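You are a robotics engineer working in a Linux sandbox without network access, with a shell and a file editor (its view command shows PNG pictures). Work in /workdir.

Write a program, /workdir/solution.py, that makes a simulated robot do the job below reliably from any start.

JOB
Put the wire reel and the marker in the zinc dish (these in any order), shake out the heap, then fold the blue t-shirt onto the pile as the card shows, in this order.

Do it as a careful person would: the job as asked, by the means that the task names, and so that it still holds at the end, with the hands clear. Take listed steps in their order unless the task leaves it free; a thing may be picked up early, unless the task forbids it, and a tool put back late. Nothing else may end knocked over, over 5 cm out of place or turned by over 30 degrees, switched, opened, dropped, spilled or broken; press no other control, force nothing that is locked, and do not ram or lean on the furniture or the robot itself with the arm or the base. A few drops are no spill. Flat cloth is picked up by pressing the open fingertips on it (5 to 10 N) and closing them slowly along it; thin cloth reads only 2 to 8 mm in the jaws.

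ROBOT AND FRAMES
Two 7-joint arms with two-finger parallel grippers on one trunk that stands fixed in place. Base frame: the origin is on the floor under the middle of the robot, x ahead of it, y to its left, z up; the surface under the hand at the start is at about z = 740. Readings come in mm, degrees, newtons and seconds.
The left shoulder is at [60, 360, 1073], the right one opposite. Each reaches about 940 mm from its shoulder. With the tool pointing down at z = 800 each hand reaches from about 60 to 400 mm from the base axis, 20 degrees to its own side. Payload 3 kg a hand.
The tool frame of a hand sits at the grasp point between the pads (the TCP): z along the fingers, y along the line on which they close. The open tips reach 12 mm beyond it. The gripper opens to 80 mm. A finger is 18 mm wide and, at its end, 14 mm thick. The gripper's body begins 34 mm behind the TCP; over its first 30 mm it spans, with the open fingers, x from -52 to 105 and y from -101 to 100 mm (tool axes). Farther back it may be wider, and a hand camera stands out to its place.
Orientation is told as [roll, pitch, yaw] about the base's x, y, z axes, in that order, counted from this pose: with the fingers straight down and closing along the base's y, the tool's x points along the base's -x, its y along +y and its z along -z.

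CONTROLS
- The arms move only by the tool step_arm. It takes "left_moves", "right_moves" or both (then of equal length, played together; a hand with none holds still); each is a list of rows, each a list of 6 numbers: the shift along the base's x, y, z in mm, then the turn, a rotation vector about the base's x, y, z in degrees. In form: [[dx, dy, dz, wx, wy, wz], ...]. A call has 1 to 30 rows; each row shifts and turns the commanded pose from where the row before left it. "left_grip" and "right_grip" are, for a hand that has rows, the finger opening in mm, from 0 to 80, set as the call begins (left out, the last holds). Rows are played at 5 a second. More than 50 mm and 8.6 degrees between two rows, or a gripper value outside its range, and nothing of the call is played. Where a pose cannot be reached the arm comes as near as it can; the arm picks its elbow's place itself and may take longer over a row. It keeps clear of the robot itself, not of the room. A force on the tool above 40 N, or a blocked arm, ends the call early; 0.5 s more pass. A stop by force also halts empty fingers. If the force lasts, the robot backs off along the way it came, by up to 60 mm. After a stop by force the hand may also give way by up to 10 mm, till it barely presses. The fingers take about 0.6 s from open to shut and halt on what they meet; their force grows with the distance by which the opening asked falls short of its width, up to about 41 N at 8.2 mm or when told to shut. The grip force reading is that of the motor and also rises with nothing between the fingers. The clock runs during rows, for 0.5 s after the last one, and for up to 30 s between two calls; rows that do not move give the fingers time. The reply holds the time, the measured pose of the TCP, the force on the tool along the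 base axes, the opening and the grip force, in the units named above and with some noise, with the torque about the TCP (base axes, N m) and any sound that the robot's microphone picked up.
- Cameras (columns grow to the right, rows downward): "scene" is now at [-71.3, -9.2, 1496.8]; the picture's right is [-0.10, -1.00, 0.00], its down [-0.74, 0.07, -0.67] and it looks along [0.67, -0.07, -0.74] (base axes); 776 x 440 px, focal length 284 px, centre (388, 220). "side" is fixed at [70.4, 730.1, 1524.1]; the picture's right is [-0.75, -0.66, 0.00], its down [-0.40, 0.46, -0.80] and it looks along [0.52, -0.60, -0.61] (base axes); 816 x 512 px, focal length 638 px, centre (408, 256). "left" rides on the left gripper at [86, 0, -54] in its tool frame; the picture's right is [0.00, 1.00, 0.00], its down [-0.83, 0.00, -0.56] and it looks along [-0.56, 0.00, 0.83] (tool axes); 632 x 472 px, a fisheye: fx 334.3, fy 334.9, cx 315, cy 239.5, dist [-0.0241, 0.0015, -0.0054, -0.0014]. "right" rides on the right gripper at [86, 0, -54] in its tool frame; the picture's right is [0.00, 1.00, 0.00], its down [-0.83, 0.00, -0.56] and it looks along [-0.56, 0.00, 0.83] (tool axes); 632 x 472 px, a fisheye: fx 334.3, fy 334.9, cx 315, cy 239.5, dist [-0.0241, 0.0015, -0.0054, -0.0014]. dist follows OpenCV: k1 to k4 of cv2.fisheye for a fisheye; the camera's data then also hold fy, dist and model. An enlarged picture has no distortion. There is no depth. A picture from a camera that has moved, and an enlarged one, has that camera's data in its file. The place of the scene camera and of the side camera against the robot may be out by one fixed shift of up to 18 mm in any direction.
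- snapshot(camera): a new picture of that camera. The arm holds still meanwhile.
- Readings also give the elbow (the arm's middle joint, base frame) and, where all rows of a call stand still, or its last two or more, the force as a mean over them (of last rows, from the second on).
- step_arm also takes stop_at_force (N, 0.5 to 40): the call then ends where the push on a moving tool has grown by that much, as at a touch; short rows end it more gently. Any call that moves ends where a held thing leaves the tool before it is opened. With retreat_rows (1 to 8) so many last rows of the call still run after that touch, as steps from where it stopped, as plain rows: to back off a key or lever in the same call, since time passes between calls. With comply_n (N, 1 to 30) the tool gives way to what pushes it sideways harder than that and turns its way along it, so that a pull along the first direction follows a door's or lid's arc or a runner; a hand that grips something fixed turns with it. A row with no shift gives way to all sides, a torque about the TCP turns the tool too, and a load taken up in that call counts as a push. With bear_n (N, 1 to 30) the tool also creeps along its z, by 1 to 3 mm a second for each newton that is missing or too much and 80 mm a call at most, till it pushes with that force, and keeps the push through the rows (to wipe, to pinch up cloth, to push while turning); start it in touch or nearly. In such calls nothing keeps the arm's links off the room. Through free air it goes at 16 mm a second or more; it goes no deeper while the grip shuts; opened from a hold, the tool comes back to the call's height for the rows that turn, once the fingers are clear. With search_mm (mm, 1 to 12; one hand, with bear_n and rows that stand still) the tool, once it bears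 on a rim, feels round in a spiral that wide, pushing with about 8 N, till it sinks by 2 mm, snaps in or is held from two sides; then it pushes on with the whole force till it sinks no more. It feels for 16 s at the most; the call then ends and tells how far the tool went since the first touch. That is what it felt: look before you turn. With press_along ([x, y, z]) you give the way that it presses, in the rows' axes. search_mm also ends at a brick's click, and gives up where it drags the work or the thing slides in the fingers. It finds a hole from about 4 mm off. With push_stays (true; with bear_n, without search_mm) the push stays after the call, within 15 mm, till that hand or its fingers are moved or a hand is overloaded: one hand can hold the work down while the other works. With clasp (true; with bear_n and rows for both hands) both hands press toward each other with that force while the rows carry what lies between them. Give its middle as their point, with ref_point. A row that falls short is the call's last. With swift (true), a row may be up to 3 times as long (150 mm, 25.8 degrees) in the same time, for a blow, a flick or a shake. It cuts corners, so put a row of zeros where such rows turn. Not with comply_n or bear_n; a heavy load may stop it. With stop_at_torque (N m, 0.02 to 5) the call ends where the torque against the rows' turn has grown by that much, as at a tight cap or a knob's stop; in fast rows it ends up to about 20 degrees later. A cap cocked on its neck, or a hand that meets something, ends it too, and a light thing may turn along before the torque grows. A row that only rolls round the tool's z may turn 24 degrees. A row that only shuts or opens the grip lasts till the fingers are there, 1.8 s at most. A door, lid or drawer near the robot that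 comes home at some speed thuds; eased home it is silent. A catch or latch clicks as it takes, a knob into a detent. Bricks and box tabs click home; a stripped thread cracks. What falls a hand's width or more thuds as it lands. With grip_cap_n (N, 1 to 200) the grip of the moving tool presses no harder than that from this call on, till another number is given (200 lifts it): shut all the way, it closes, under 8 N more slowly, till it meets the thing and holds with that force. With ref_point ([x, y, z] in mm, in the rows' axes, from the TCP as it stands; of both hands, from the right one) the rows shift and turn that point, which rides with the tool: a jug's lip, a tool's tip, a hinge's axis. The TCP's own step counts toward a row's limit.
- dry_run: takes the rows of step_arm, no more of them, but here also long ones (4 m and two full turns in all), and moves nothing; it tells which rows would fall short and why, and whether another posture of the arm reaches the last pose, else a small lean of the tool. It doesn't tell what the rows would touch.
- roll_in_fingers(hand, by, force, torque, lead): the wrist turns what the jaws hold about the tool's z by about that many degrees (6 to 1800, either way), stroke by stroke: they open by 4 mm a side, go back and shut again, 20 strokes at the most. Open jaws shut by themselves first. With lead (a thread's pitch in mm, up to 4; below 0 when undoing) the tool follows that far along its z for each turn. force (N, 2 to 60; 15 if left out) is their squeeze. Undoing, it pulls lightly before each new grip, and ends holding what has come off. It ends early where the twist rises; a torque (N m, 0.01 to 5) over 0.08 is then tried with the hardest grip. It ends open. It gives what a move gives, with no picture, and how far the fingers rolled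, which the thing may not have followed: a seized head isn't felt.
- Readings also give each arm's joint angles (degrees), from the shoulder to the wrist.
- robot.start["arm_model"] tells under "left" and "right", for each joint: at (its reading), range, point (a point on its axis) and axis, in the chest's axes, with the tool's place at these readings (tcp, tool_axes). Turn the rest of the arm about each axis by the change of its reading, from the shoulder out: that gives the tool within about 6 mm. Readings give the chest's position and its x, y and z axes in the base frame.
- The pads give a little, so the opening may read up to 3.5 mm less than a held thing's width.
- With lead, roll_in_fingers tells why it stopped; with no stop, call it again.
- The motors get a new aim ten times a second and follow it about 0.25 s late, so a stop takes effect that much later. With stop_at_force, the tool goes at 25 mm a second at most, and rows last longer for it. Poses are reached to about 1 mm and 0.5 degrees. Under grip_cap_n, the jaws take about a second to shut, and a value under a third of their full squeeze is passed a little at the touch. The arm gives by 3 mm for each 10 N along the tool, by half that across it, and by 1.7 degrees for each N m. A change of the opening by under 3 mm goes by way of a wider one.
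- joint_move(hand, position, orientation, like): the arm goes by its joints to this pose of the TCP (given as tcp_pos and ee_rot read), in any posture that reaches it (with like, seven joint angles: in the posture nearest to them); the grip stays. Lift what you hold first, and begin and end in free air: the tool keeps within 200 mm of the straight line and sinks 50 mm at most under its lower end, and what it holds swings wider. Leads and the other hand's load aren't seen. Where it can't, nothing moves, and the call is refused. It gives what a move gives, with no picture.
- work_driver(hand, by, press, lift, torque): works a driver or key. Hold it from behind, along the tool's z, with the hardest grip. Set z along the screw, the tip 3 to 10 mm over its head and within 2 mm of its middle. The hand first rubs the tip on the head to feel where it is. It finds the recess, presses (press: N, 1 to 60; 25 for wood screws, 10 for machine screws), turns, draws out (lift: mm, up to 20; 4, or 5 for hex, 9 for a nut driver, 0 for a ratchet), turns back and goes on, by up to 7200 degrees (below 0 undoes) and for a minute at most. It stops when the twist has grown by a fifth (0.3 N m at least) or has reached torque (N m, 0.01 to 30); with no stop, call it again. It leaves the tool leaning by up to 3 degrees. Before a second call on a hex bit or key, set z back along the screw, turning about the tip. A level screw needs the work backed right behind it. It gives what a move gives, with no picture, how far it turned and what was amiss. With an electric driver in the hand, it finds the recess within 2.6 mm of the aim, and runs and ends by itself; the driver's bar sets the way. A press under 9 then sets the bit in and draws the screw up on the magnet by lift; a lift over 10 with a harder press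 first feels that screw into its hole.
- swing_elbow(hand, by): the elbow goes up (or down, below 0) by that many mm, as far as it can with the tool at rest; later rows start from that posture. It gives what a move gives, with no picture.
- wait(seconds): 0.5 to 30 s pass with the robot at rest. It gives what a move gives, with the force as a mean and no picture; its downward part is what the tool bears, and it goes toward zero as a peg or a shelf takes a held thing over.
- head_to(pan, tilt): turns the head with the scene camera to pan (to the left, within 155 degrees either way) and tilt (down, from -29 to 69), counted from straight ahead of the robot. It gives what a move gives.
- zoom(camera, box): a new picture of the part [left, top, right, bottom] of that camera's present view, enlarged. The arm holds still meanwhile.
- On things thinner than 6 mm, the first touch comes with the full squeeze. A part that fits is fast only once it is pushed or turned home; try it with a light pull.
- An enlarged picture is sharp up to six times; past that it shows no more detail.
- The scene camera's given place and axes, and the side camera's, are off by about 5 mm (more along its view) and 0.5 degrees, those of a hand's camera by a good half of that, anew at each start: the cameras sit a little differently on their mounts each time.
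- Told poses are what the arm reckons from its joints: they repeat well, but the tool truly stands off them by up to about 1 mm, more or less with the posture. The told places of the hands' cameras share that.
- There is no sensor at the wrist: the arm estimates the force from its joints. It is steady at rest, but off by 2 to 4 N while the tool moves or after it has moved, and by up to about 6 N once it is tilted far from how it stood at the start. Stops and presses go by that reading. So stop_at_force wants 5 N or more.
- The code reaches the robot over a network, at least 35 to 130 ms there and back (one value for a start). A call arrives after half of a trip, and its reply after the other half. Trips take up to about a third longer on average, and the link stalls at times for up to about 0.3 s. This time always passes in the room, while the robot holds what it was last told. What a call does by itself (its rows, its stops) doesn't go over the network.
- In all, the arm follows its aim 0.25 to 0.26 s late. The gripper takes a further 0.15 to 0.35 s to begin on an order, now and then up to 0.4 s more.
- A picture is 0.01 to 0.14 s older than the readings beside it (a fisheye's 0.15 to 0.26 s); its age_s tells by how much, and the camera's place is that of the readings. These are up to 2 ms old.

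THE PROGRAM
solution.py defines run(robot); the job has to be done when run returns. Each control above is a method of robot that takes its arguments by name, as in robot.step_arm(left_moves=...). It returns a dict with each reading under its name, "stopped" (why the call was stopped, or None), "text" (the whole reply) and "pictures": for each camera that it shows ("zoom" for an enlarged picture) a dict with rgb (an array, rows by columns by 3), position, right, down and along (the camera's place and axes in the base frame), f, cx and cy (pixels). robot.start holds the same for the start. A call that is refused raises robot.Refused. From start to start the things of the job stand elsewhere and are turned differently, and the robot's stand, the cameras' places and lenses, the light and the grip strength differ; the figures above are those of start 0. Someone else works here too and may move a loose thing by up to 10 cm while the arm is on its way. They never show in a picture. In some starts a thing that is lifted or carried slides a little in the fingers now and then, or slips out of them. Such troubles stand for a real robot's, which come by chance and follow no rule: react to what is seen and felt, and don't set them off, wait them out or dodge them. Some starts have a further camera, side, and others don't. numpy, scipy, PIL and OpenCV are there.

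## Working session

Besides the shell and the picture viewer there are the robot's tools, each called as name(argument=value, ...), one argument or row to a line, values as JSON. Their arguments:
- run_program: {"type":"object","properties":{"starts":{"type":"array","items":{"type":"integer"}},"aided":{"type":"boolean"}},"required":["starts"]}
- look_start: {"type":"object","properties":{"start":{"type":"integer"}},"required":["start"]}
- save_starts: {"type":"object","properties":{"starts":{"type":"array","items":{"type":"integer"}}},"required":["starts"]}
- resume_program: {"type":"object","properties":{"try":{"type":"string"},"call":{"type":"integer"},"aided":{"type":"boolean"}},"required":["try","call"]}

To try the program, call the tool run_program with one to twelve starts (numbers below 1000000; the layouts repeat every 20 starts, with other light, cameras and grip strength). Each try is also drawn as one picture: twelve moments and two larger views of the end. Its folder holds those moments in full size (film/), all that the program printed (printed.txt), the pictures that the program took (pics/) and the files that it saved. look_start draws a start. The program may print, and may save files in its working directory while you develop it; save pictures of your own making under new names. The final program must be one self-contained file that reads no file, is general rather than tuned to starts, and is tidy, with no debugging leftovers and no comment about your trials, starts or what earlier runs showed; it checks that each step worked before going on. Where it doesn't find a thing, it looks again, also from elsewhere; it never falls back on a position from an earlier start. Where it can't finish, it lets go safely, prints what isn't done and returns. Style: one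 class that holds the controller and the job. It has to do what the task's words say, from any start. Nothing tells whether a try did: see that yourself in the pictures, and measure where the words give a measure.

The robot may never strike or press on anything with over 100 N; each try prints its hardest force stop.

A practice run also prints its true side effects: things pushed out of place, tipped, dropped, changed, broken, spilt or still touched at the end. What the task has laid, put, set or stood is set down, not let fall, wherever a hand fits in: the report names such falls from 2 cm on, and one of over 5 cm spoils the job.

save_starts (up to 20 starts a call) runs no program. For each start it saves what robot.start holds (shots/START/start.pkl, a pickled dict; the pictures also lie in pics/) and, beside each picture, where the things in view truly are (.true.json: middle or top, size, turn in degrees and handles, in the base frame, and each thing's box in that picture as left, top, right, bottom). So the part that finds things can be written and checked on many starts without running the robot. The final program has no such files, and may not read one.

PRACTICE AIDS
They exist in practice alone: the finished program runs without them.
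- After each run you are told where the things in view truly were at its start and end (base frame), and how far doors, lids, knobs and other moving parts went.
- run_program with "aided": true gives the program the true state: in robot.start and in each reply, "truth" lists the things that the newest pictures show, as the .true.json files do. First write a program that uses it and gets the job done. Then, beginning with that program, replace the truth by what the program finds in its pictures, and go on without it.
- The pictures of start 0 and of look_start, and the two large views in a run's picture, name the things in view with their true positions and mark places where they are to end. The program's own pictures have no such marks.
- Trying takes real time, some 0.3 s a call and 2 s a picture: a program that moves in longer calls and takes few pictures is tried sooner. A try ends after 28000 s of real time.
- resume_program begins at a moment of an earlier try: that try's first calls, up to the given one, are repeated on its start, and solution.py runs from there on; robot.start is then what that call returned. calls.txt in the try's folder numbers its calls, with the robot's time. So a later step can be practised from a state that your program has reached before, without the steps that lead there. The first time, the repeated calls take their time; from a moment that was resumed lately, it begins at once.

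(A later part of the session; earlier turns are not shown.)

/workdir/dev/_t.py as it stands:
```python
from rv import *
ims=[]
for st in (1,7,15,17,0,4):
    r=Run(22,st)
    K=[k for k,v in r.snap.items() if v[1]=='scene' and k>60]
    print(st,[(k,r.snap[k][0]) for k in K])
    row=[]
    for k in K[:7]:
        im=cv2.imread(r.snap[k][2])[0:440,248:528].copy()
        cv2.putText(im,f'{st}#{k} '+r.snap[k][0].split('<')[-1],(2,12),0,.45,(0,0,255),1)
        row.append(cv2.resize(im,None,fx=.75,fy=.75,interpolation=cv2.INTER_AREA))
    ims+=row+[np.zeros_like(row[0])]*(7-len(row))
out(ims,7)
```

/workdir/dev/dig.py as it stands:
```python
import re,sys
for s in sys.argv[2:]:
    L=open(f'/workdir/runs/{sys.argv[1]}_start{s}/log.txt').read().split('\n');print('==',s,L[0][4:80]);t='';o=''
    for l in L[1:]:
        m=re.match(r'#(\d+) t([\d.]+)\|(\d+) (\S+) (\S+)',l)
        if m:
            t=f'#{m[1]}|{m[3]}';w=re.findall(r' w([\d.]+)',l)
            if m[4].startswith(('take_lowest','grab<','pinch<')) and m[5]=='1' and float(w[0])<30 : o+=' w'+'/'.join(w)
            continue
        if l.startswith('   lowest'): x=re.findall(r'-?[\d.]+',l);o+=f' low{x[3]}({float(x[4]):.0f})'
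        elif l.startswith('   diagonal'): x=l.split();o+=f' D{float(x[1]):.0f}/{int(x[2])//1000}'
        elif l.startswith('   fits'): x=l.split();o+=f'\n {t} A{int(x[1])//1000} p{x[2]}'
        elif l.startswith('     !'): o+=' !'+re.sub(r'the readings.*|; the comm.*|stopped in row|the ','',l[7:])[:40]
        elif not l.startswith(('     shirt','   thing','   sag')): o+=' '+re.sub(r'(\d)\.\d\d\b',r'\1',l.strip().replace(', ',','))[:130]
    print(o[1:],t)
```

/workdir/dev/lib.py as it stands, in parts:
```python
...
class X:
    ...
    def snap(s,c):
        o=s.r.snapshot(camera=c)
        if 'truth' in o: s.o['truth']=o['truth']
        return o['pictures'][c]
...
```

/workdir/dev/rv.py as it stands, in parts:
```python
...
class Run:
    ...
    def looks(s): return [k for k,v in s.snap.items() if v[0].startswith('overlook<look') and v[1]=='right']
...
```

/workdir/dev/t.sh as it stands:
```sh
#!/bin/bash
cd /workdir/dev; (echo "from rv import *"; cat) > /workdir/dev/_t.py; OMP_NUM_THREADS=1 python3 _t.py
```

View /workdir/dev/out/a.png

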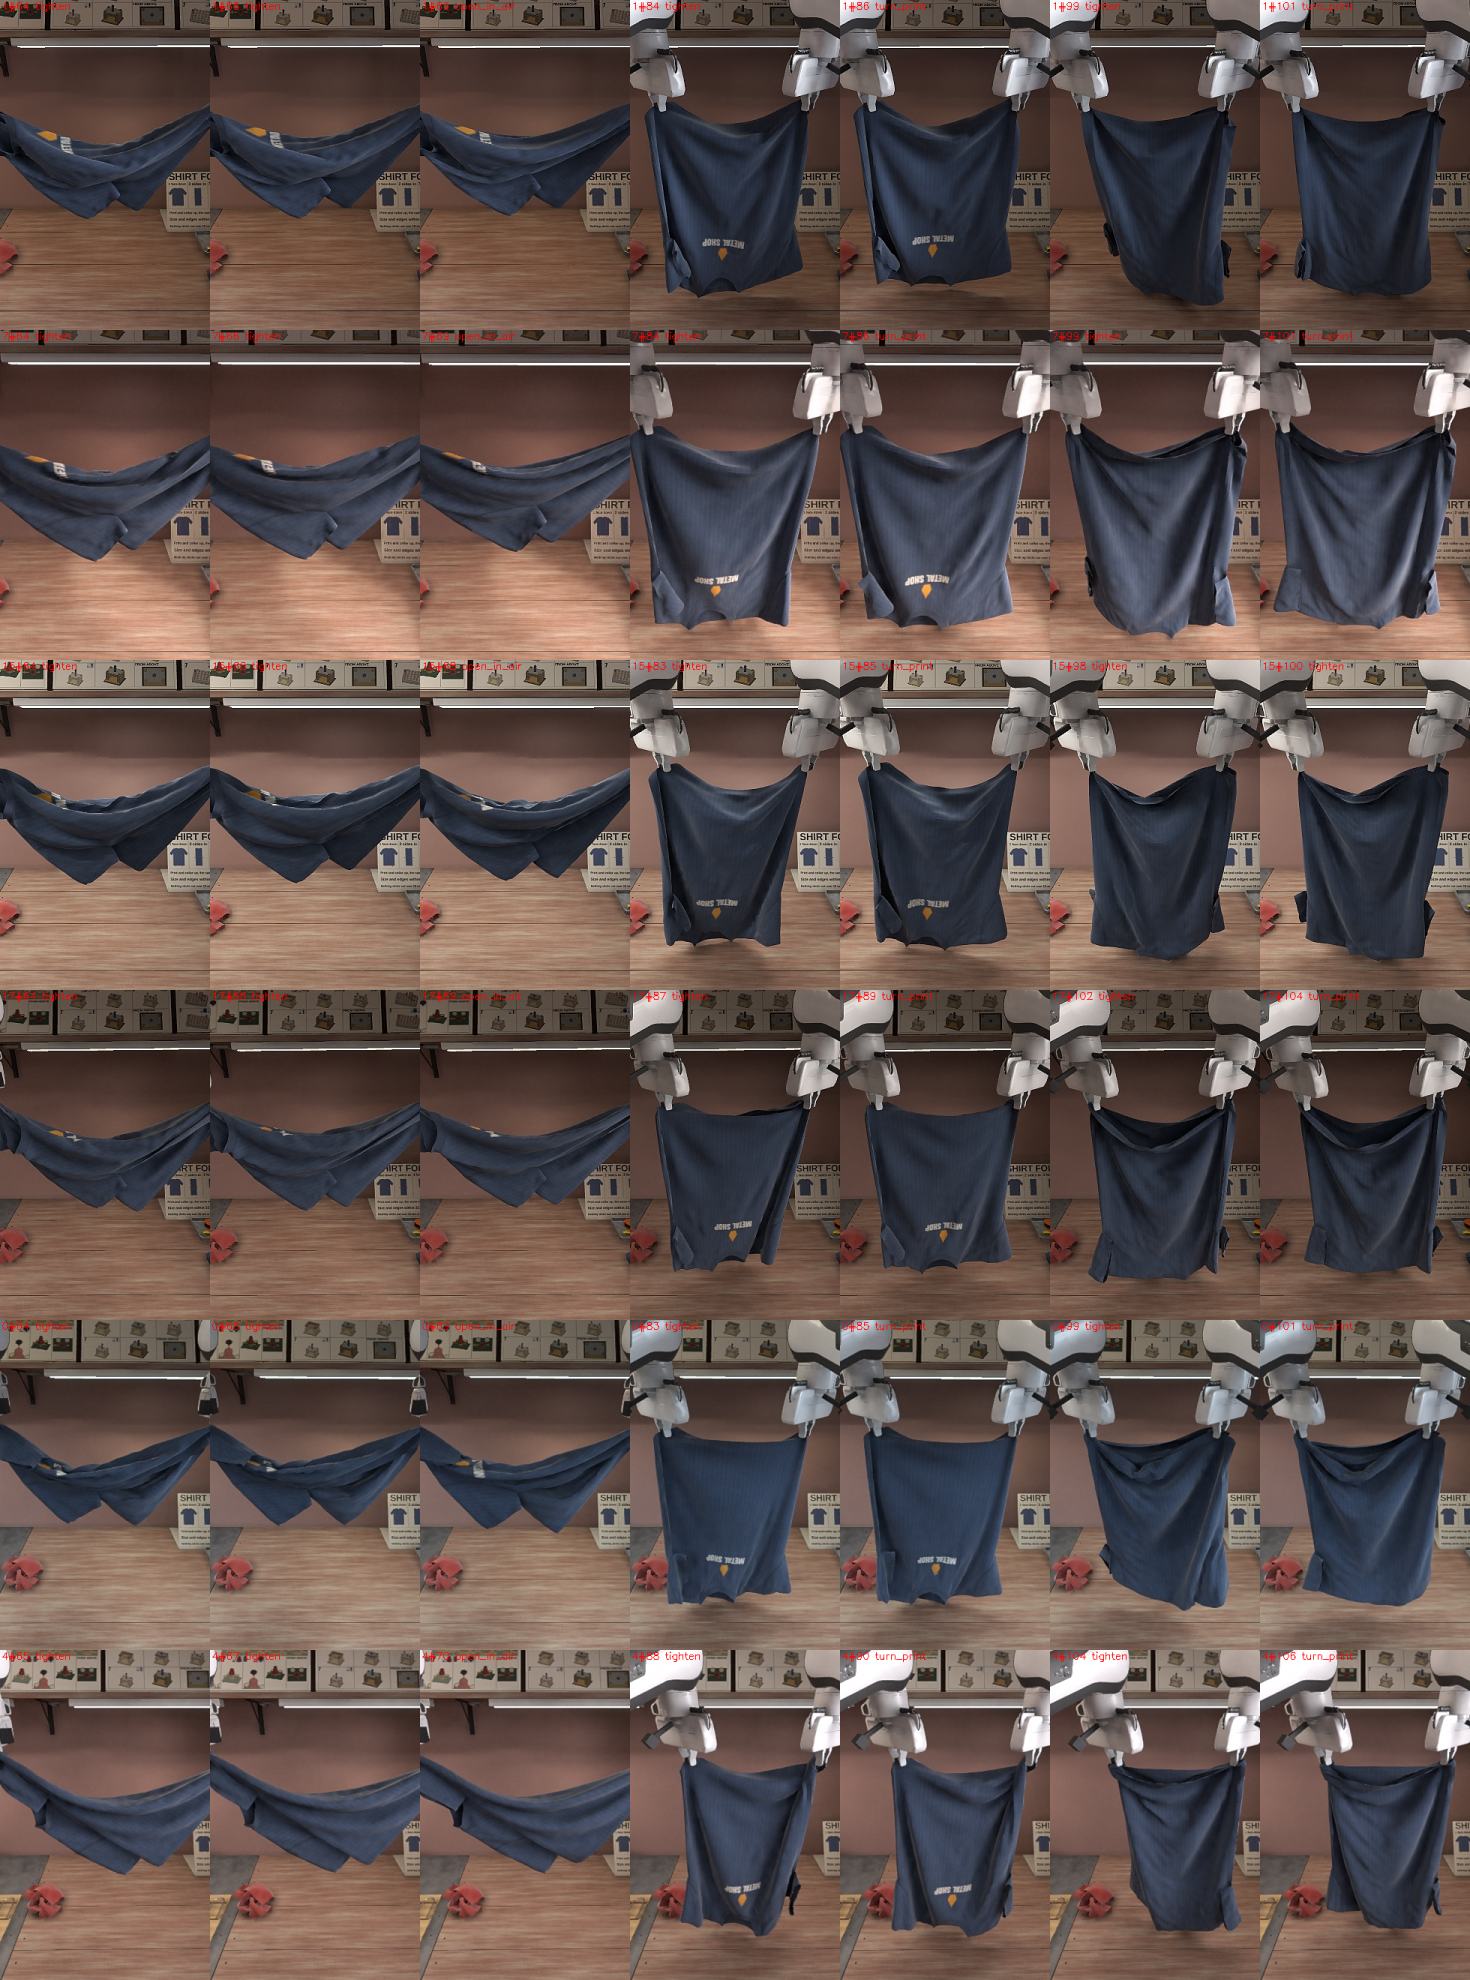

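```bash
cd /workdir/runs; sed -n '/^#38 /,$p' 022_start18/log.txt | grep -v '^     shirt' | cut -c1-250 | sed 's/ F[-0-9,]*//; s/ r\[[-0-9,]*\]//g' | awk '{ if ($0 ~ /^#/ && substr($1,2)+0 < 100) print $1,$2,$3,$4,$5; else print }' | cut -c1-200
```

```text
#38 t0.0|121 overlook<look snapshot left
#39 t0.0|123 overlook<look snapshot right
   fits 41075 0
   collar [504, -45, 275] 12.276927
#40 t54.8|126 grab<open_in_air 4 r:542,-145,979
#41 t55.8|149 grab<open_in_air 2 r:544,-145,852
#42 t58.7|283 grab<open_in_air 1 r:543,-145,851
#43 t61.5|411 carry<hang_up 9 l:500,340,1150
#44 t63.9|502 carry<shake 8 r:600,0,1640
#45 t0.0|506 take_lowest<open_in_air snapshot scene
#46 t66.5|598 repose<take_lowest joint_move l:690,276,1266
#47 t0.0|605 take_lowest<open_in_air snapshot left
#48 t69.4|700 repose<take_lowest joint_move l:500,272,1265
#49 t0.0|706 take_lowest<open_in_air snapshot left
   lowest 1260.13 [564, 116, 1252] 1.29
#50 t70.8|767 carry<take_lowest 3 l:567,105,1280
#51 t72.2|812 take_lowest<open_in_air 1 l:567,105,1280
#52 t73.5|846 take_lowest<open_in_air 1 l:567,105,1280
#53 t74.7|886 carry<take_lowest 3 l:529,312,1279
#54 t0.0|891 take_lowest<open_in_air snapshot scene
#55 t77.2|974 repose<take_lowest joint_move l:689,276,1265
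#56 t0.0|979 take_lowest<open_in_air snapshot left
#57 t80.0|1067 repose<take_lowest joint_move l:501,273,1265
#58 t0.0|1073 take_lowest<open_in_air snapshot left
   lowest 1259.87 [581, 73, 1261] 0.36
#59 t81.6|1127 carry<take_lowest 4 l:592,59,1306
#60 t84.6|1228 take_lowest<open_in_air 1 l:592,59,1306
#61 t87.3|1345 carry<hang_up 5 l:570,50,1329
#62 t89.1|1421 hang_up<open_in_air 1 r:571,-260,1229
#63 t90.9|1483 carry<hang_up 5 l:601,0,1639
#64 t93.5|1565 carry<shake 8 l:601,0,1640
#65 t0.0|1570 take_lowest<open_in_air snapshot scene
#66 t97.0|1681 repose<take_lowest joint_move r:690,-276,974
#67 t0.0|1686 take_lowest<open_in_air snapshot right
#68 t99.7|1764 repose<take_lowest joint_move r:500,-273,974
#69 t0.0|1770 take_lowest<open_in_air snapshot right
   lowest 968.8 [615, -108, 930] 1.1
#70 t101.1|1814 carry<take_lowest 4 r:618,-96,957
#71 t104.0|1899 take_lowest<open_in_air 1 r:618,-96,957
#72 t106.1|1991 carry<sweep 6 l:519,340,1431
#73 t0.0|1996 front_view<tighten snapshot scene
   sag 55.95 680.4 689.54
#74 t106.9|2018 carry<sweep 1 l:521,345,1430
#75 t0.0|2021 front_view<tighten snapshot scene
   sag 47.45 689.6 696.1
#76 t108.4|2068 carry<shake 4 l:517,344,1431
#77 t0.0|2071 front_view<open_in_air snapshot scene
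   diagonal 690.61 183762
#78 t111.4|2168 carry<sweep 8 l:864,346,1430
#79 t115.3|2312 carry<sweep 16 l:300,344,801
#80 t120.8|2450 slip_off<lay 1 l:300,343,800
#81 t122.0|2482 slip_off<lay 3 l:272,344,890
#82 t124.7|2487 rest<overlook 7 l:329,210,1399
#83 t127.2|2490 repose<rest joint_move l:330,210,1400
#84 t0.0|2492 overlook<look snapshot left
#85 t0.0|2494 overlook<look snapshot right
   fits 223956 685
   collar [620, 237, 226] 1.0644832
#86 t129.6|2498 press<pinch 6 l:406,324,890
#87 t130.8|2508 press<pinch 3 l:406,323,758
#88 t131.9|2535 press<pinch 3 l:406,324,754
#89 t134.5|2616 pinch<pick_up_edge 1 l:406,325,754
#90 t137.0|2704 carry<sweep 6 l:459,279,1147
#91 t139.2|2768 carry<sweep 4 l:519,212,1430
#92 t140.7|2815 carry<shake 4 l:518,214,1432
#93 t0.0|2819 front_view<turn_print snapshot scene
   hangs 422.4 281259 504
#94 t144.6|2937 carry<sweep 9 l:920,209,1430
#95 t149.4|3094 carry<sweep 16 l:278,212,762
#96 t154.9|3202 slip_off<lay 1 l:278,212,762
#97 t156.9|3240 slip_off<lay 3 l:250,212,852
#98 t159.7|3260 rest<overlook 7 l:330,210,1400
#99 t0.0|3263 overlook<look snapshot left
#100 t0.0|3266 overlook<look snapshot right
   fits 298888 0
   flat [180, -15, 1] [462, 465, 470] 1.0 -0.0
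FLAT [180, -15, 1]
   sleeve left [290, 148]
#101 t161.8|3269 press<pinch 4  l:326,264,894 w35.8 q[4,-18,17,166,8,48,15]
#102 t163.0|3282 press<pinch 3  l:327,263,764 w35.8 q[3,12,14,166,5,16,13]
#103 t164.2|3306 press<pinch 3  l:325,263,759 w35.8 q[3,14,14,166,5,14,13]
#104 t165.4|3336 pinch<pull_sleeve 1  l:325,262,758 w2.3 q[3,14,14,165,4,15,14]
#105 t167.1|3378 press<pull_sleeve 4  r:381,-39,890 w69.5 q[-49,-32,98,143,48,44,11]
   elbow right [7.2, -173.9, 1336.2]
#106 t170.8|3460 repose<mind_elbow joint_move  r:381,-39,890 w69.5 q[53,3,-8,146,1,31,45]
#107 t172.0|3486 press<pull_sleeve 3  r:380,-38,758 w69.5 q[50,25,-3,143,7,12,40]
#108 t173.2|3512 press<pull_sleeve 3  r:381,-37,755 w69.5 q[50,26,-3,143,7,11,40]
#109 t178.3|3616 pull_sleeve<fold_sides 6  l:366,348,764 w2.5 q[-2,13,3,166,-5,8,6]
     ! stopped in row 6 (left hand): the force on the tool changed by as much as was asked; the commanded pose now lies on the row's line, as far along as the tool got
   pulled [360, 189] [1.9, -4.8, -1.4] 2.5
#110 t179.4|3640 slip_off<pull_sleeve 1  l:365,348,764 w17.6 q[0,13,1,166,-6,8,7]
#111 t181.3|3681 slip_off<pull_sleeve 3  l:365,375,854 w35.5 q[-8,-9,6,167,2,32,-4]
#112 t182.1|3697 pull_sleeve<fold_sides 1  r:380,-38,837 w69.5 q[52,11,-7,146,3,22,43]
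   sleeve right [-293, 142]
#113 t183.6|3710 press<pinch 2  r:328,-292,895 w35.6 q[33,-19,-20,165,-8,51,20]
#114 t184.8|3718 press<pinch 3  r:328,-293,765 w35.6 q[35,12,-16,165,27,18,-8]
#115 t185.9|3736 press<pinch 3  r:326,-293,758 w35.5 q[34,14,-14,165,30,17,-10]
#116 t187.1|3759 pinch<pull_sleeve 1  r:326,-292,758 w2.7 q[34,14,-14,165,29,16,-9]
#117 t188.2|3784 press<pull_sleeve 3  l:379,12,891 w69.5 q[15,6,32,142,-6,33,52]
#118 t189.6|3822 press<pull_sleeve 3  l:380,12,758 w69.5 q[26,28,16,139,-29,15,69]
#119 t190.7|3852 press<pull_sleeve 3  l:381,12,755 w69.5 q[27,29,15,138,-30,15,69]
#120 t191.5|3873 pull_sleeve<fold_sides 6  r:326,-292,760 w2.6 q[35,13,-14,166,29,16,-9]
     ! stopped in row 1 (left hand): the force on the tool passed its limit at 40 N (the readings are from after the stop); the commanded pose is now the measured one
   pulled [-279, 144] [0.3, 0.6, -1.4] 2.6
#121 t192.4|3899 slip_off<pull_sleeve 1  r:326,-292,759 w17.6 q[34,13,-14,166,29,16,-9]
#122 t193.6|3924 slip_off<pull_sleeve 3  r:326,-321,849 w35.6 q[38,-10,-33,166,-9,42,14]
#123 t194.4|3935 pull_sleeve<fold_sides 1  l:382,12,843 w69.5 q[18,14,27,142,-16,25,59]
#124 t196.4|3941 rest<overlook 6  l:329,210,1401 w79.6 q[13,-34,9,100,5,113,22] r:330,-210,1399 F0,1,-3 w79.6 q[41,-33,-6,100,-4,113,34]
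#125 t0.0|3943 overlook<look snapshot left
#126 t0.0|3945 overlook<look snapshot right
   fold left 362.23 215.84
#127 t198.9|3950 press<pinch 4  l:393,349,890 w32.1 q[5,-14,-4,165,-2,33,4]
#128 t200.1|3956 press<pinch 3  l:392,350,758 w32.1 q[2,17,1,164,6,-1,-2]
#129 t201.4|3982 press<pinch 3  l:392,350,754 w31.9 q[1,18,2,164,6,-2,-2]
#130 t202.7|4014 pinch<turn_over 1  l:392,349,755 w2.3 q[2,18,1,164,6,-2,-2]
#131 t206.2|4100 carry<turn_over 14  l:396,-69,764 w2.3 q[38,33,12,126,-16,23,64]
#132 t207.4|4124 slip_off<turn_over 1  l:396,-69,764 w18.3 q[38,33,12,126,-16,23,64]
#133 t208.6|4149 slip_off<turn_over 3  l:397,-98,854 w36.3 q[37,23,16,123,-11,34,62]
   fold right -284.5 129.43
#134 t210.6|4171 press<pinch 4  r:312,-298,890 w32.0 q[37,-19,-26,166,-10,54,21]
#135 t212.0|4182 press<pinch 3  r:312,-298,760 w32.1 q[40,13,-21,165,28,22,-10]
#136 t213.1|4206 press<pinch 3  r:312,-298,758 w31.9 q[40,14,-20,165,30,22,-11]
#137 t214.5|4235 pinch<turn_over 1  r:312,-297,758 w3.0 q[40,14,-20,165,30,22,-10]
#138 t216.0|4274 carry<turn_over 8  r:310,-220,850 w2.9 q[53,-9,-25,167,-8,37,35]
     ! right hand out of reach, approached as far as the arm can: row 4 (row 4: the arm would meet the other arm; short by 33.0 mm and 4.0 degrees) / stopped in row 5 (left hand): the force on the too
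FAILED the shirt slipped out or the hand met something
#139 t216.8|4291 put_down 2  r:325,-211,847 w2.9 q[53,-8,-25,166,-6,33,34]
     ! right hand out of reach, approached as far as the arm can: row 1 (row 1: the arm would meet the other arm; short by 61.0 mm and 5.0 degrees)
#140 t218.3|4332 let_go<put_down 1  r:325,-211,848 w80.0 q[53,-8,-25,166,-6,33,34]
#141 t219.2|4338 let_go<put_down 1  r:323,-213,855 w80.0 q[52,-10,-25,166,-8,35,36]
     ! right hand out of reach, approached as far as the arm can: row 1 (row 1: the arm would meet the other arm; short by 31.0 mm and 1.0 degrees) / stopped in row 1 (right hand): the force on the to
TIMEOUT
```

```bash
cd /workdir/runs; sed -n '/^#116 /,$p' 022_start2/log.txt | cut -c1-250 | sed 's/ r\[[-0-9,]*\]//g'  | cut -c1-220
```

```text
#116 t0.0|3971 overlook<look snapshot right
   fits 276194 0
   flat [160, 23, 4] [452, 462, 465] 1.0 -1.62
FLAT [160, 23, 4]
   sleeve left [253, 191]
#117 t196.3|3975 press<pinch 4  l:335,273,895 F0,-1,0 w36.4 q[23,-18,-6,166,-3,46,-67]
#118 t197.6|3985 press<pinch 3  l:336,272,764 F1,0,0 w36.4 q[13,13,5,161,-58,26,-11]
#119 t198.8|4006 press<pinch 3  l:335,275,757 F1,0,1 w36.4 q[13,15,4,161,-60,25,-9]
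#120 t200.1|4026 press<pinch 3  l:335,275,757 F0,-2,7 w36.4 q[13,15,4,161,-60,25,-9]
#121 t205.7|4141 pinch<pull_sleeve 1  l:336,275,757 F0,0,8 w4.6 q[13,15,4,160,-60,25,-9]
#122 t208.1|4194 press<pull_sleeve 4  r:361,10,890 F0,0,0 w69.6 q[-13,14,62,141,-22,34,67]
#123 t209.4|4228 press<pull_sleeve 3  r:361,11,758 F2,1,0 w69.6 q[11,34,33,135,-50,23,86]
#124 t210.7|4261 press<pull_sleeve 3  r:361,12,754 F-4,-4,28 w70.0 q[12,34,32,135,-51,23,87]
#125 t215.7|4374 pull_sleeve<fold_sides 8  l:328,366,765 F2,-1,-1 w4.4 q[-16,11,10,168,-29,15,-64]
     ! stopped in row 7 (left hand): the force on the tool changed by as much as was asked; the commanded pose now lies on the row's line, as far along as the tool got
   pulled [332, 190] [2.2, -1.4, -1.2] 4.4
#126 t221.4|4444 slip_off<pull_sleeve 1  l:328,365,765 F2,0,-1 w18.4 q[-16,11,10,168,-29,15,-64]
#127 t222.7|4456 slip_off<pull_sleeve 3  l:326,393,855 F1,-1,-1 w36.4 q[-29,-11,24,166,6,44,-98]
#128 t223.7|4464 pull_sleeve<fold_sides 1  r:361,11,839 F-1,1,-1 w69.6 q[0,21,47,140,-33,29,74]
   sleeve right [-264, 174]
#129 t225.6|4472 press<pinch 5  r:351,-215,894 F1,0,0 w35.6 q[-91,40,107,162,-51,52,-32]
#130 t227.2|4478 press<pinch 3  r:352,-216,762 F-1,2,2 w35.6 q[-56,42,61,156,-90,36,-7]
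#131 t228.5|4488 press<pinch 3  r:352,-216,759 F0,2,3 w35.6 q[-56,42,60,156,-91,36,-6]
#132 t231.1|4514 pinch<pull_sleeve 1  r:352,-216,758 F0,3,8 w3.2 q[-56,42,60,156,-90,36,-6]
#133 t233.0|4532 press<pull_sleeve 5  l:357,60,890 F1,2,-1 w70.4 q[-32,-7,79,152,13,31,36]
#134 t234.7|4550 press<pull_sleeve 3  l:358,61,758 F-1,0,0 w70.4 q[2,29,32,145,-56,18,85]
#135 t236.2|4567 press<pull_sleeve 3  l:360,60,755 F0,1,5 w60.4 q[4,29,31,144,-57,18,86]
     ! stopped in row 3 (left hand): the force on the tool passed its limit at 40 N (the readings are from after the stop); the commanded pose is now the measured one
#136 t241.6|4620 pull_sleeve<fold_sides 7  r:370,-311,766 F0,2,-1 w3.2 q[-72,36,60,158,-81,33,-29]
     ! stopped in row 7 (right hand): the force on the tool changed by as much as was asked; the commanded pose now lies on the row's line, as far along as the tool got
   pulled [-347, 188] [0.4, 2.5, -1.1] 3.2
#137 t242.8|4632 slip_off<pull_sleeve 1  r:370,-312,766 F0,0,-1 w18.4 q[-72,36,60,158,-81,33,-29]
#138 t244.3|4645 slip_off<pull_sleeve 3  r:372,-340,856 F2,0,-1 w36.2 q[-105,36,96,162,-52,48,-53]
#139 t245.3|4655 pull_sleeve<fold_sides 1  l:360,60,844 F0,-1,-2 w69.6 q[-17,13,57,151,-28,24,65]
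#140 t248.9|4663 rest<overlook 7  l:329,210,1402 F1,-1,-2 w79.6 q[-11,-37,20,99,13,115,11] r:329,-210,1399 F1,-1,-1 w79.6 q[-120,36,164,100,-10,114,43]
#141 t254.4|4671 repose<rest joint_move  r:330,-209,1399 F2,1,0 w79.6 q[10,-34,10,100,6,113,21]
#142 t0.0|4673 overlook<look snapshot left
     shirt 824,284,742 853,-167,747 386,-321,751 292,335,741 236,-16,719 top 764 open 0.90
#143 t0.0|4675 overlook<look snapshot right
   fold left 300.45 166.97
#144 t256.7|4677 press<pinch 4  l:308,332,890 F2,-2,0 w36.2 q[2,-18,4,166,2,56,-62]
#145 t258.0|4681 press<pinch 3  l:306,333,762 F1,-2,1 w36.2 q[-1,14,14,162,-52,37,-2]
#146 t259.2|4691 press<pinch 3  l:306,334,758 F2,-2,1 w36.2 q[-2,15,14,162,-54,37,-2]
#147 t260.5|4706 press<pinch 3  l:306,336,757 F2,-1,5 w36.2 q[-2,15,13,162,-54,36,-1]
#148 t266.2|4764 pinch<turn_over 1  l:306,336,757 F0,-8,27 w4.2 q[-2,15,13,162,-55,36,-1]
#149 t269.6|4805 carry<turn_over 9  l:325,46,782 F2,0,-1 w4.0 q[17,20,25,150,-36,14,11]
#150 t270.9|4816 slip_off<turn_over 1  l:324,47,782 F1,0,-1 w18.0 q[17,20,25,150,-37,14,11]
#151 t272.1|4827 slip_off<turn_over 3  l:327,19,872 F1,0,-1 w36.0 q[5,4,46,150,-7,27,-9]
   fold right -333.9 201.24
#152 t273.9|4833 press<pinch 5  r:381,-298,891 F1,0,2 w35.8 q[29,-16,-20,166,-11,33,-75]
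#153 t275.1|4839 press<pinch 3  r:383,-298,757 F-1,-1,0 w35.8 q[14,17,3,164,25,-2,-101]
#154 t276.4|4850 press<pinch 3  r:383,-298,755 F-2,0,7 w35.8 q[14,18,3,164,25,-2,-101]
#155 t280.0|4885 pinch<turn_over 1  r:384,-298,756 F-1,1,8 w5.0 q[15,18,2,164,24,-1,-101]
#156 t281.9|4907 carry<turn_over 9  r:369,-69,901 F6,-20,-2 w5.0 q[46,-3,-3,152,2,30,-52]
     ! right hand out of reach, approached as far as the arm can: row 6 (row 6: the arm would meet the other arm; short by 7.0 mm and 0.0 degrees)
FAILED the shirt slipped out or the hand met something
#157 t282.9|4918 put_down 2  r:448,-123,851 F0,2,0 w5.0 q[39,9,-7,146,0,25,-62]
#158 t284.6|4933 let_go<put_down 1  r:448,-123,851 F1,1,0 w80.0 q[39,9,-7,146,0,25,-61]
#159 t285.6|4937 let_go<put_down 1  r:448,-123,941 F3,1,1 w80.0 q[39,-4,-7,145,-1,39,-61]
TIMEOUT
```

```bash
cd /workdir/runs; ls 022_start18 022_start18/film 022_start2/film; for d in 018_* 019* 020*; do echo $d $(grep -c . $d/log.txt) $(grep -E 'FLAT|fold' $d/log.txt | head -3 | cut -c1-60 | tr '\n' '|') $(tail -2 $d/log.txt | head -1| cut -c1-60); done
```

```text
022_start18:
calls.txt
film
film.png
log.txt
pics
printed.txt
solution.py

022_start18/film:
00_0s.png
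01_20s.png
02_45s.png
03_62s.png
04_75s.png
05_87s.png
06_106s.png
07_108s.png
08_130s.png
09_149s.png
10_191s.png
11_219s.png

022_start2/film:
00_0s.png
01_26s.png
02_45s.png
03_65s.png
04_84s.png
05_98s.png
06_114s.png
07_130s.png
08_159s.png
09_192s.png
10_235s.png
11_286s.png
018_start0 296 #214 t336.6|4203 let_go<lay 1 l:310,321,890 F1,1,0 w40.3 r[
018_start1 345 #259 t403.1|4218 take_lowest<open_in_air 1 r:633,-10,956 F-
018_start10 225 FLAT [214, -3, -1]| fold [[208, 640], [66, 640]]| fold [[-228, 640], [-46, 640]]| pile [463, -581] [327, 261] 2.02
018_start15 265 #201 t299.9|3363 let_go<pinch_mirrored 1 l:284,292,855 F0,1
018_start17 196 #147 t220.3|2612 let_go<pinch_mirrored 1 l:446,307,843 F-1,
018_start18 300 #223 t334.1|4211 let_go<lay 1 l:303,196,762 F2,0,0 w40.2 r[
018_start2 297 #224 t367.2|4232 take_lowest<open_in_air 1 r:572,-14,1192 F
018_start3 338 #242 t346.6|4221 carry<sweep 15 l:309,211,763 F1,-2,2 w2.1
018_start4 300 #215 t329.7|4227 carry<hang_up 5 l:570,-20,1330 F1,-1,-1 w5
018_start5 164 #127 t190.0|1821 let_go<pinch_mirrored 1 l:713,-80,843 F0,0
018_start7 325 #230 t339.8|4205 carry<sweep 1 l:520,338,1431 F0,-1,0 w6.8
018_start8 328 #241 t355.9|4205 carry<shake 8 l:600,-7,1640 F5,0,-2 w4.1 r
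019_start10 57 DRY left [430, 330, 800, -90, 0, -55] every row is in reac
020_start15 58 DRY left [430, 330, 800, -90, 0, -55] every row is in reac
```

```bash
cd /workdir/dev; grep -vE '^#|shirt ' ../runs/018_start10/log.txt | tail -12 | cut -c1-200; ./t.sh <<'E'
r=Run(18,10)
L=r.looks();print(L,[(k,v[0],v[1]) for k,v in r.snap.items() if k>L[-4]])
ims=[r.img(k,scale=1.3,x=(180,960),y=(-450,450)) for k in L[-4:]]
ims+=[cv2.resize(cv2.imread(p),(468,405)) for p in (glob.glob('/workdir/runs/022_start18/film/11*')[0],glob.glob('/workdir/runs/022_start2/film/11*')[0])]
out(ims,3)
E
```

```text
   fold [[-228, 640], [-46, 640]]
   fold [[294, 200], [-20, 200]]
   fold [[-298, 190], [24, 190]]
   widths left [0, 0, 84, 98, 102, 104, 106, 110, 114, 114, 114, 116, 134, 168, 196, 164]
   widths right [0, 0, 106, 124, 128, 130, 132, 134, 126, 146, 176, 200, 216, 232, 240, 132]
   packet 651.06 [-241, 115] [194, 663]
   pile [463, -580] [342, 270] 0.0
   pile [462, -580] [341, 272] 0.57
     ! stopped in row 4 (right hand): the force on the tool passed its limit at 40 N (the readings are from after the stop); the commanded pose is now the measured one
   pile [465, -375] [340, 270] 0.0
   pile [460, -375] [328, 260] 0.0
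   pile [463, -581] [327, 261] 2.02
[39, 76, 90, 98, 106, 115, 124, 137, 145, 165] [(136, 'overlook<look', 'left'), (137, 'overlook<look', 'right'), (144, 'overlook<look', 'left'), (145, 'overlook<look', 'right'), (147, 'peek<measure_pile', 'right'), (149, 'peek<measure_pile', 'right'), (157, 'peek<measure_pile', 'right'), (164, 'overlook<look', 'left'), (165, 'overlook<look', 'right'), (167, 'peek<measure_pile', 'right'), (173, 'peek<measure_pile', 'right')]
```

View /workdir/dev/out/a.png

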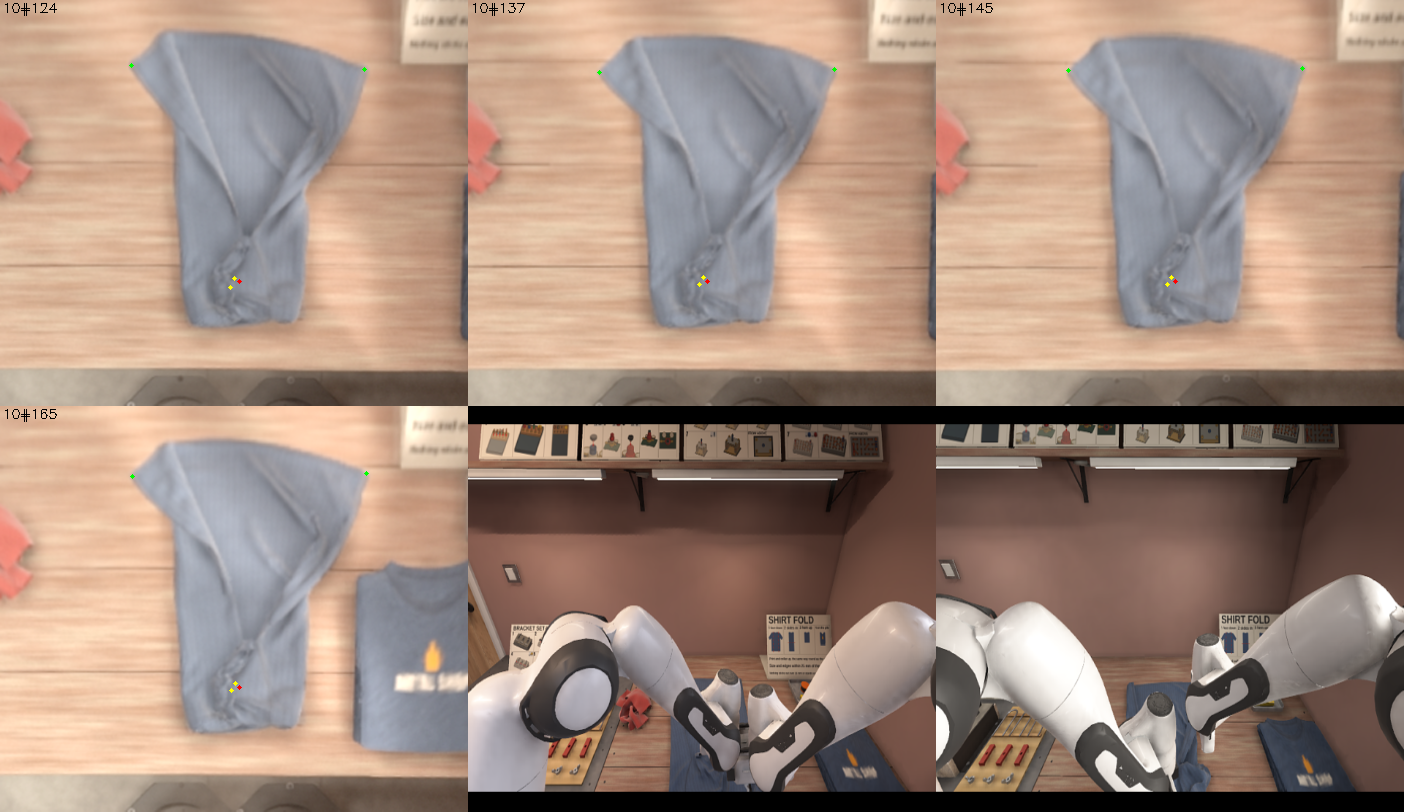

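```bash
cd /workdir/dev; python3 dig.py 018 1 7 15 17 0 8 4 2 3 18 5 | cut -c1-420; ./t.sh <<'E'
ims=[]
for st in (1,7,15,17,0,8,4):
    r=Run(18,st)
    L=[k for k in r.looks() if k>60]
    ims+= [r.img(k,scale=.7) for k in L[:6]]+[np.zeros((213,252,3),np.uint8)]*(6-len(L[:6]))
out(ims,6)
E
```

```text
== 1 left [(200, 0)] 0 [{'left': 640}, {'right': 640}, {'left': 230}, {'right': 2
! 8 (right hand): force on tool changed b ! 8 (right hand): force on tool changed b
 #39|88 A34 p0 low1231(1) w0.3 low1227(1) w1.9 ! 1 (right hand): held thing left tool low706(3) w0.0 low706(3) w0.0 low706(3) w0.0 FAILED the lowest point of the shirt could not be grasped
 #90|1175 A62 p3 low1242(1) w2.6 low906(15) w2.6 D712/182
 #131|2058 A192 p0 w2.2/2.9 shoulders 200 0 45 277038 3
 #145|2313 A172 p700 w3.8 low1158(3) w0.0 low1154(3) w0.0 low1157(3) w0.0 FAILED the lowest point of the shirt could not be grasped
 #191|2894 A55 p225 low1229(2) w3.2 low950(1) w2.2 D664/195
 #231|3698 A214 p0 w1.6/2.9 ! 3 (left hand): held thing left tool FAILED the shirt slipped out or the hand met something
 #243|3937 A76 p33 low928(0) w2.9 TIMEOUT  #259|4218
== 7 right [(170, 0)] 0 [{'left': 640}, {'right': 640, 'left': 200}, {'right': 20
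! 8 (right hand): force on tool changed b ! 8 (right hand): force on tool changed b
 #39|87 A32 p0 low1224(1) w4.2 low965(1) w3.6 D652/123 low941(2) w4.0 D673/143 low950(0) w2.6 D669/151
 #109|1963 A132 p0 w6.8 low1196(2) w4.8 low962(3) w3.2 D653/152
 #156|2877 A157 p0 w4.0 low1240(1) w7.0 low976(1) w3.4 D636/144 low945(0) w6.8 D671/139 low960(1) w3.4 TIMEOUT  #230|4205
== 15 left [(215, 0)] 90 [{'left': 230, 'right': 640}, {'left': 640, 'right': 230}
! 8 (right hand): force on tool changed b ! 8 (right hand): force on tool changed b
 #39|88 A33 p0 low1215(1) w2.9 low896(0) w2.5 D716/84 low912(0) w2.2 D706/214
 #94|1610 A221 p544 w3.5/3.0 shoulders 215 0 41 279333 487
 #109|1979 A292 p0 w4.3 low1238(0) w2.5 low905(1) w3.1 D709/177
 #157|2719 A172 p0 w3.3/2.1 shoulders 215 0 45 250425 211
 #172|3139 A250 p0 w0.0/0.0
 #180|3231 A250 p0 w0.0/0.0
 #188|3294 A249 p0 w0.0/0.0
 #196|3319 A249 p0 w0.0/0.0 FAILED the shirt does not lie flat  #201|3363
== 17 right [(140, 0)] 90 [{'left': 640}, {'right': 640}, {'left': 230}, {'right':
! 8 (right hand): force on tool changed b ! 8 (right hand): force on tool changed b
 #39|89 A31 p0 low1250(1) w6.7 low1011(1) w2.8 D601/110 low935(0) w3.6 D683/201
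 #94|1907 A201 p0 w3.1/0.0
 #102|2031 A198 p0 w2.8/0.0
 #110|2125 A200 p0 w2.8/0.0
 #118|2210 A200 p0 w3.1/0.0
 #126|2297 A201 p0 w3.1/0.0
 #134|2392 A201 p0 w3.1/0.0
 #142|2489 A199 p0 w3.9/0.0 FAILED the shirt does not lie flat  #147|2612
== 0 left [(250, 0)] 0 [{'left': 640}, {'right': 640, 'left': 200}, {'right': 200
! 7 (right hand): force on tool changed b ! 8 (right hand): force on tool changed b
 #39|88 A33 p0 low1224(0) w3.4 low1026(0) w3.1 D588/103 low1008(0) w5.2 D605/96 low1060(0) w3.9 !left hand out of reach, approached as fa FAILED the shirt slipped out or the hand met something
 #105|2287 A68 p0 w9.6 low1259(5) w0.0 low1255(7) w0.0 low1255(7) w2.9 low921(1) w3.4 D692/177
 #169|3430 A183 p0 w6.0 low1234(0) w3.9 low987(1) w3.6 D628/163 TIMEOUT  #214|4203
== 8 right [(200, 25)] 0 [{'left': 230, 'right': 640}, {'left': 640, 'right': 230
! 8 (right hand): force on tool changed b ! 8 (right hand): force on tool changed b
 #39|83 A35 p0 low1220(0) w4.8 low972(1) w4.2 D642/118 low939(1) w6.4 D676/130 low973(1) w3.5 D649/134
 #110|1980 A145 p0 w4.9 ! 4 (left hand): force on tool passed its FAILED the shirt slipped out or the hand met something ! 2 (right hand): force on tool passed it
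 #131|2197 A83 p0 w6.2 low1099(0) w3.2 low908(0) w2.1 D712/191
 #178|3028 A131 p77 w2.5/2.1 shoulders 200 25 -15 283734 601
 #193|3291 A296 p0 w3.6 low1252(0) w5.5 low1088(1) w5.7 low1045(1) w4.2 TIMEOUT  #241|4205
== 4 right [(200, 0)] 90 [{'left': 230, 'right': 640}, {'left': 640, 'right': 230
! 8 (right hand): force on tool changed b ! 8 (right hand): force on tool changed b
 #40|89 A34 p0 low1245(3) w7.9 low1015(1) w4.0 D601/114 low964(1) w5.3 D648/145 low969(1) w3.0 D648/136
 #109|2345 A125 p0 w5.6 low1204(1) w4.0 low956(3) w5.9 D656/133 low937(1) w2.6 D680/137 low928(0) w4.6 D689/142
 #192|3870 A138 p0 w5.3 low1061(1) w5.9 TIMEOUT  #215|4227
== 2 left [(170, 0)] 90 [{'left': 640}, {'right': 640}, {'left': 230}, {'right': 
! 8 (right hand): force on tool changed b ! 8 (right hand): force on tool changed b
 #39|85 A38 p0 low1265(4) w0.0 low1266(3) w0.0 low1264(4) w0.0 FAILED the lowest point of the shirt could not be grasped
 #74|1196 A55 p0 w10.0 low1158(1) w2.6 low912(1) w2.8 D701/163
 #120|2196 A200 p628 w3.2/3.0 shoulders 170 0 -50 271548 552
 #135|2470 A263 p0 w4.8 low1234(0) w4.4 low1066(0) w3.8 low1042(0) w4.4 low1034(0) w4.4 D586/127
 #201|3912 A96 p0 w3.6 low1164(1) w4.8 TIMEOUT  #224|4232
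== 3 right [(215, 0)] 90 [{'left': 640}, {'right': 640, 'left': 200}, {'right': 2
! 8 (right hand): force on tool changed b ! 8 (right hand): force on tool changed b
 #39|89 A37 p0 low1273(1) w0.0 low1273(1) w0.0 low1269(1) w0.0 FAILED the lowest point of the shirt could not be grasped
 #73|1149 A57 p384 low1074(2) w0.0 low1091(0) w5.2 low937(0) w4.2 D678/135 low920(1) w2.9 D693/147 low912(2) w4.5 D700/151
 #159|2835 A150 p332 w4.4 low1190(1) w2.6 low922(0) w2.5 D691/113 low902(2) w3.1 D708/189
 #225|3918 A221 p611 w0.0/0.0
 #233|3992 A221 p639 w2.2/3.2 shoulders 215 0 43 264618 443 TIMEOUT  #242|4221
== 18 left [(200, 25)] 90 [{'left': 640}, {'right': 640, 'left': 200}, {'right': 2
! 8 (right hand): force on tool changed b ! 8 (right hand): force on tool changed b
 #39|89 A41 p0 low1270(0) w0.0 low1269(0) w1.6 FAILED the shirt slipped out or the hand met something
 #65|1114 A64 p0 low1010(0) w3.8 D603/161
 #93|1805 A183 p729 w3.2/3.2 shoulders 200 25 40 274410 537
 #108|2132 A286 p0 w1.7/2.9
 #122|2456 A281 p763 w0.0/0.0
 #130|2498 A280 p762 w4.4 low1253(1) w3.1 low899(1) w2.5 D715/144 low917(2) w2.7 D696/93 low898(0) w2.5 D713/195
 #213|3982 A207 p204 w2.2/3.1 shoulders 200 25 42 261018 507 TIMEOUT  #223|4211
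== 5 left [(140, 0)] 0 [{'left': 230, 'right': 640}, {'left': 640, 'right': 230}]
! 8 (right hand): force on tool changed b ! 7 (right hand): force on tool changed b
 #39|87 A38 p0 low1273(1) w2.2 low896(0) w2.6 D722/207
 #73|1126 A222 p0 w0.0/3.3
 #81|1223 A221 p0 w0.0/3.3
 #89|1331 A222 p0 w0.0/3.3
 #98|1426 A221 p0 w0.0/3.3
 #106|1534 A221 p0 w0.0/3.3
 #114|1639 A221 p0 w0.0/3.3
 #122|1741 A220 p0 w0.0/3.3 FAILED the shirt does not lie flat  #127|1821
```

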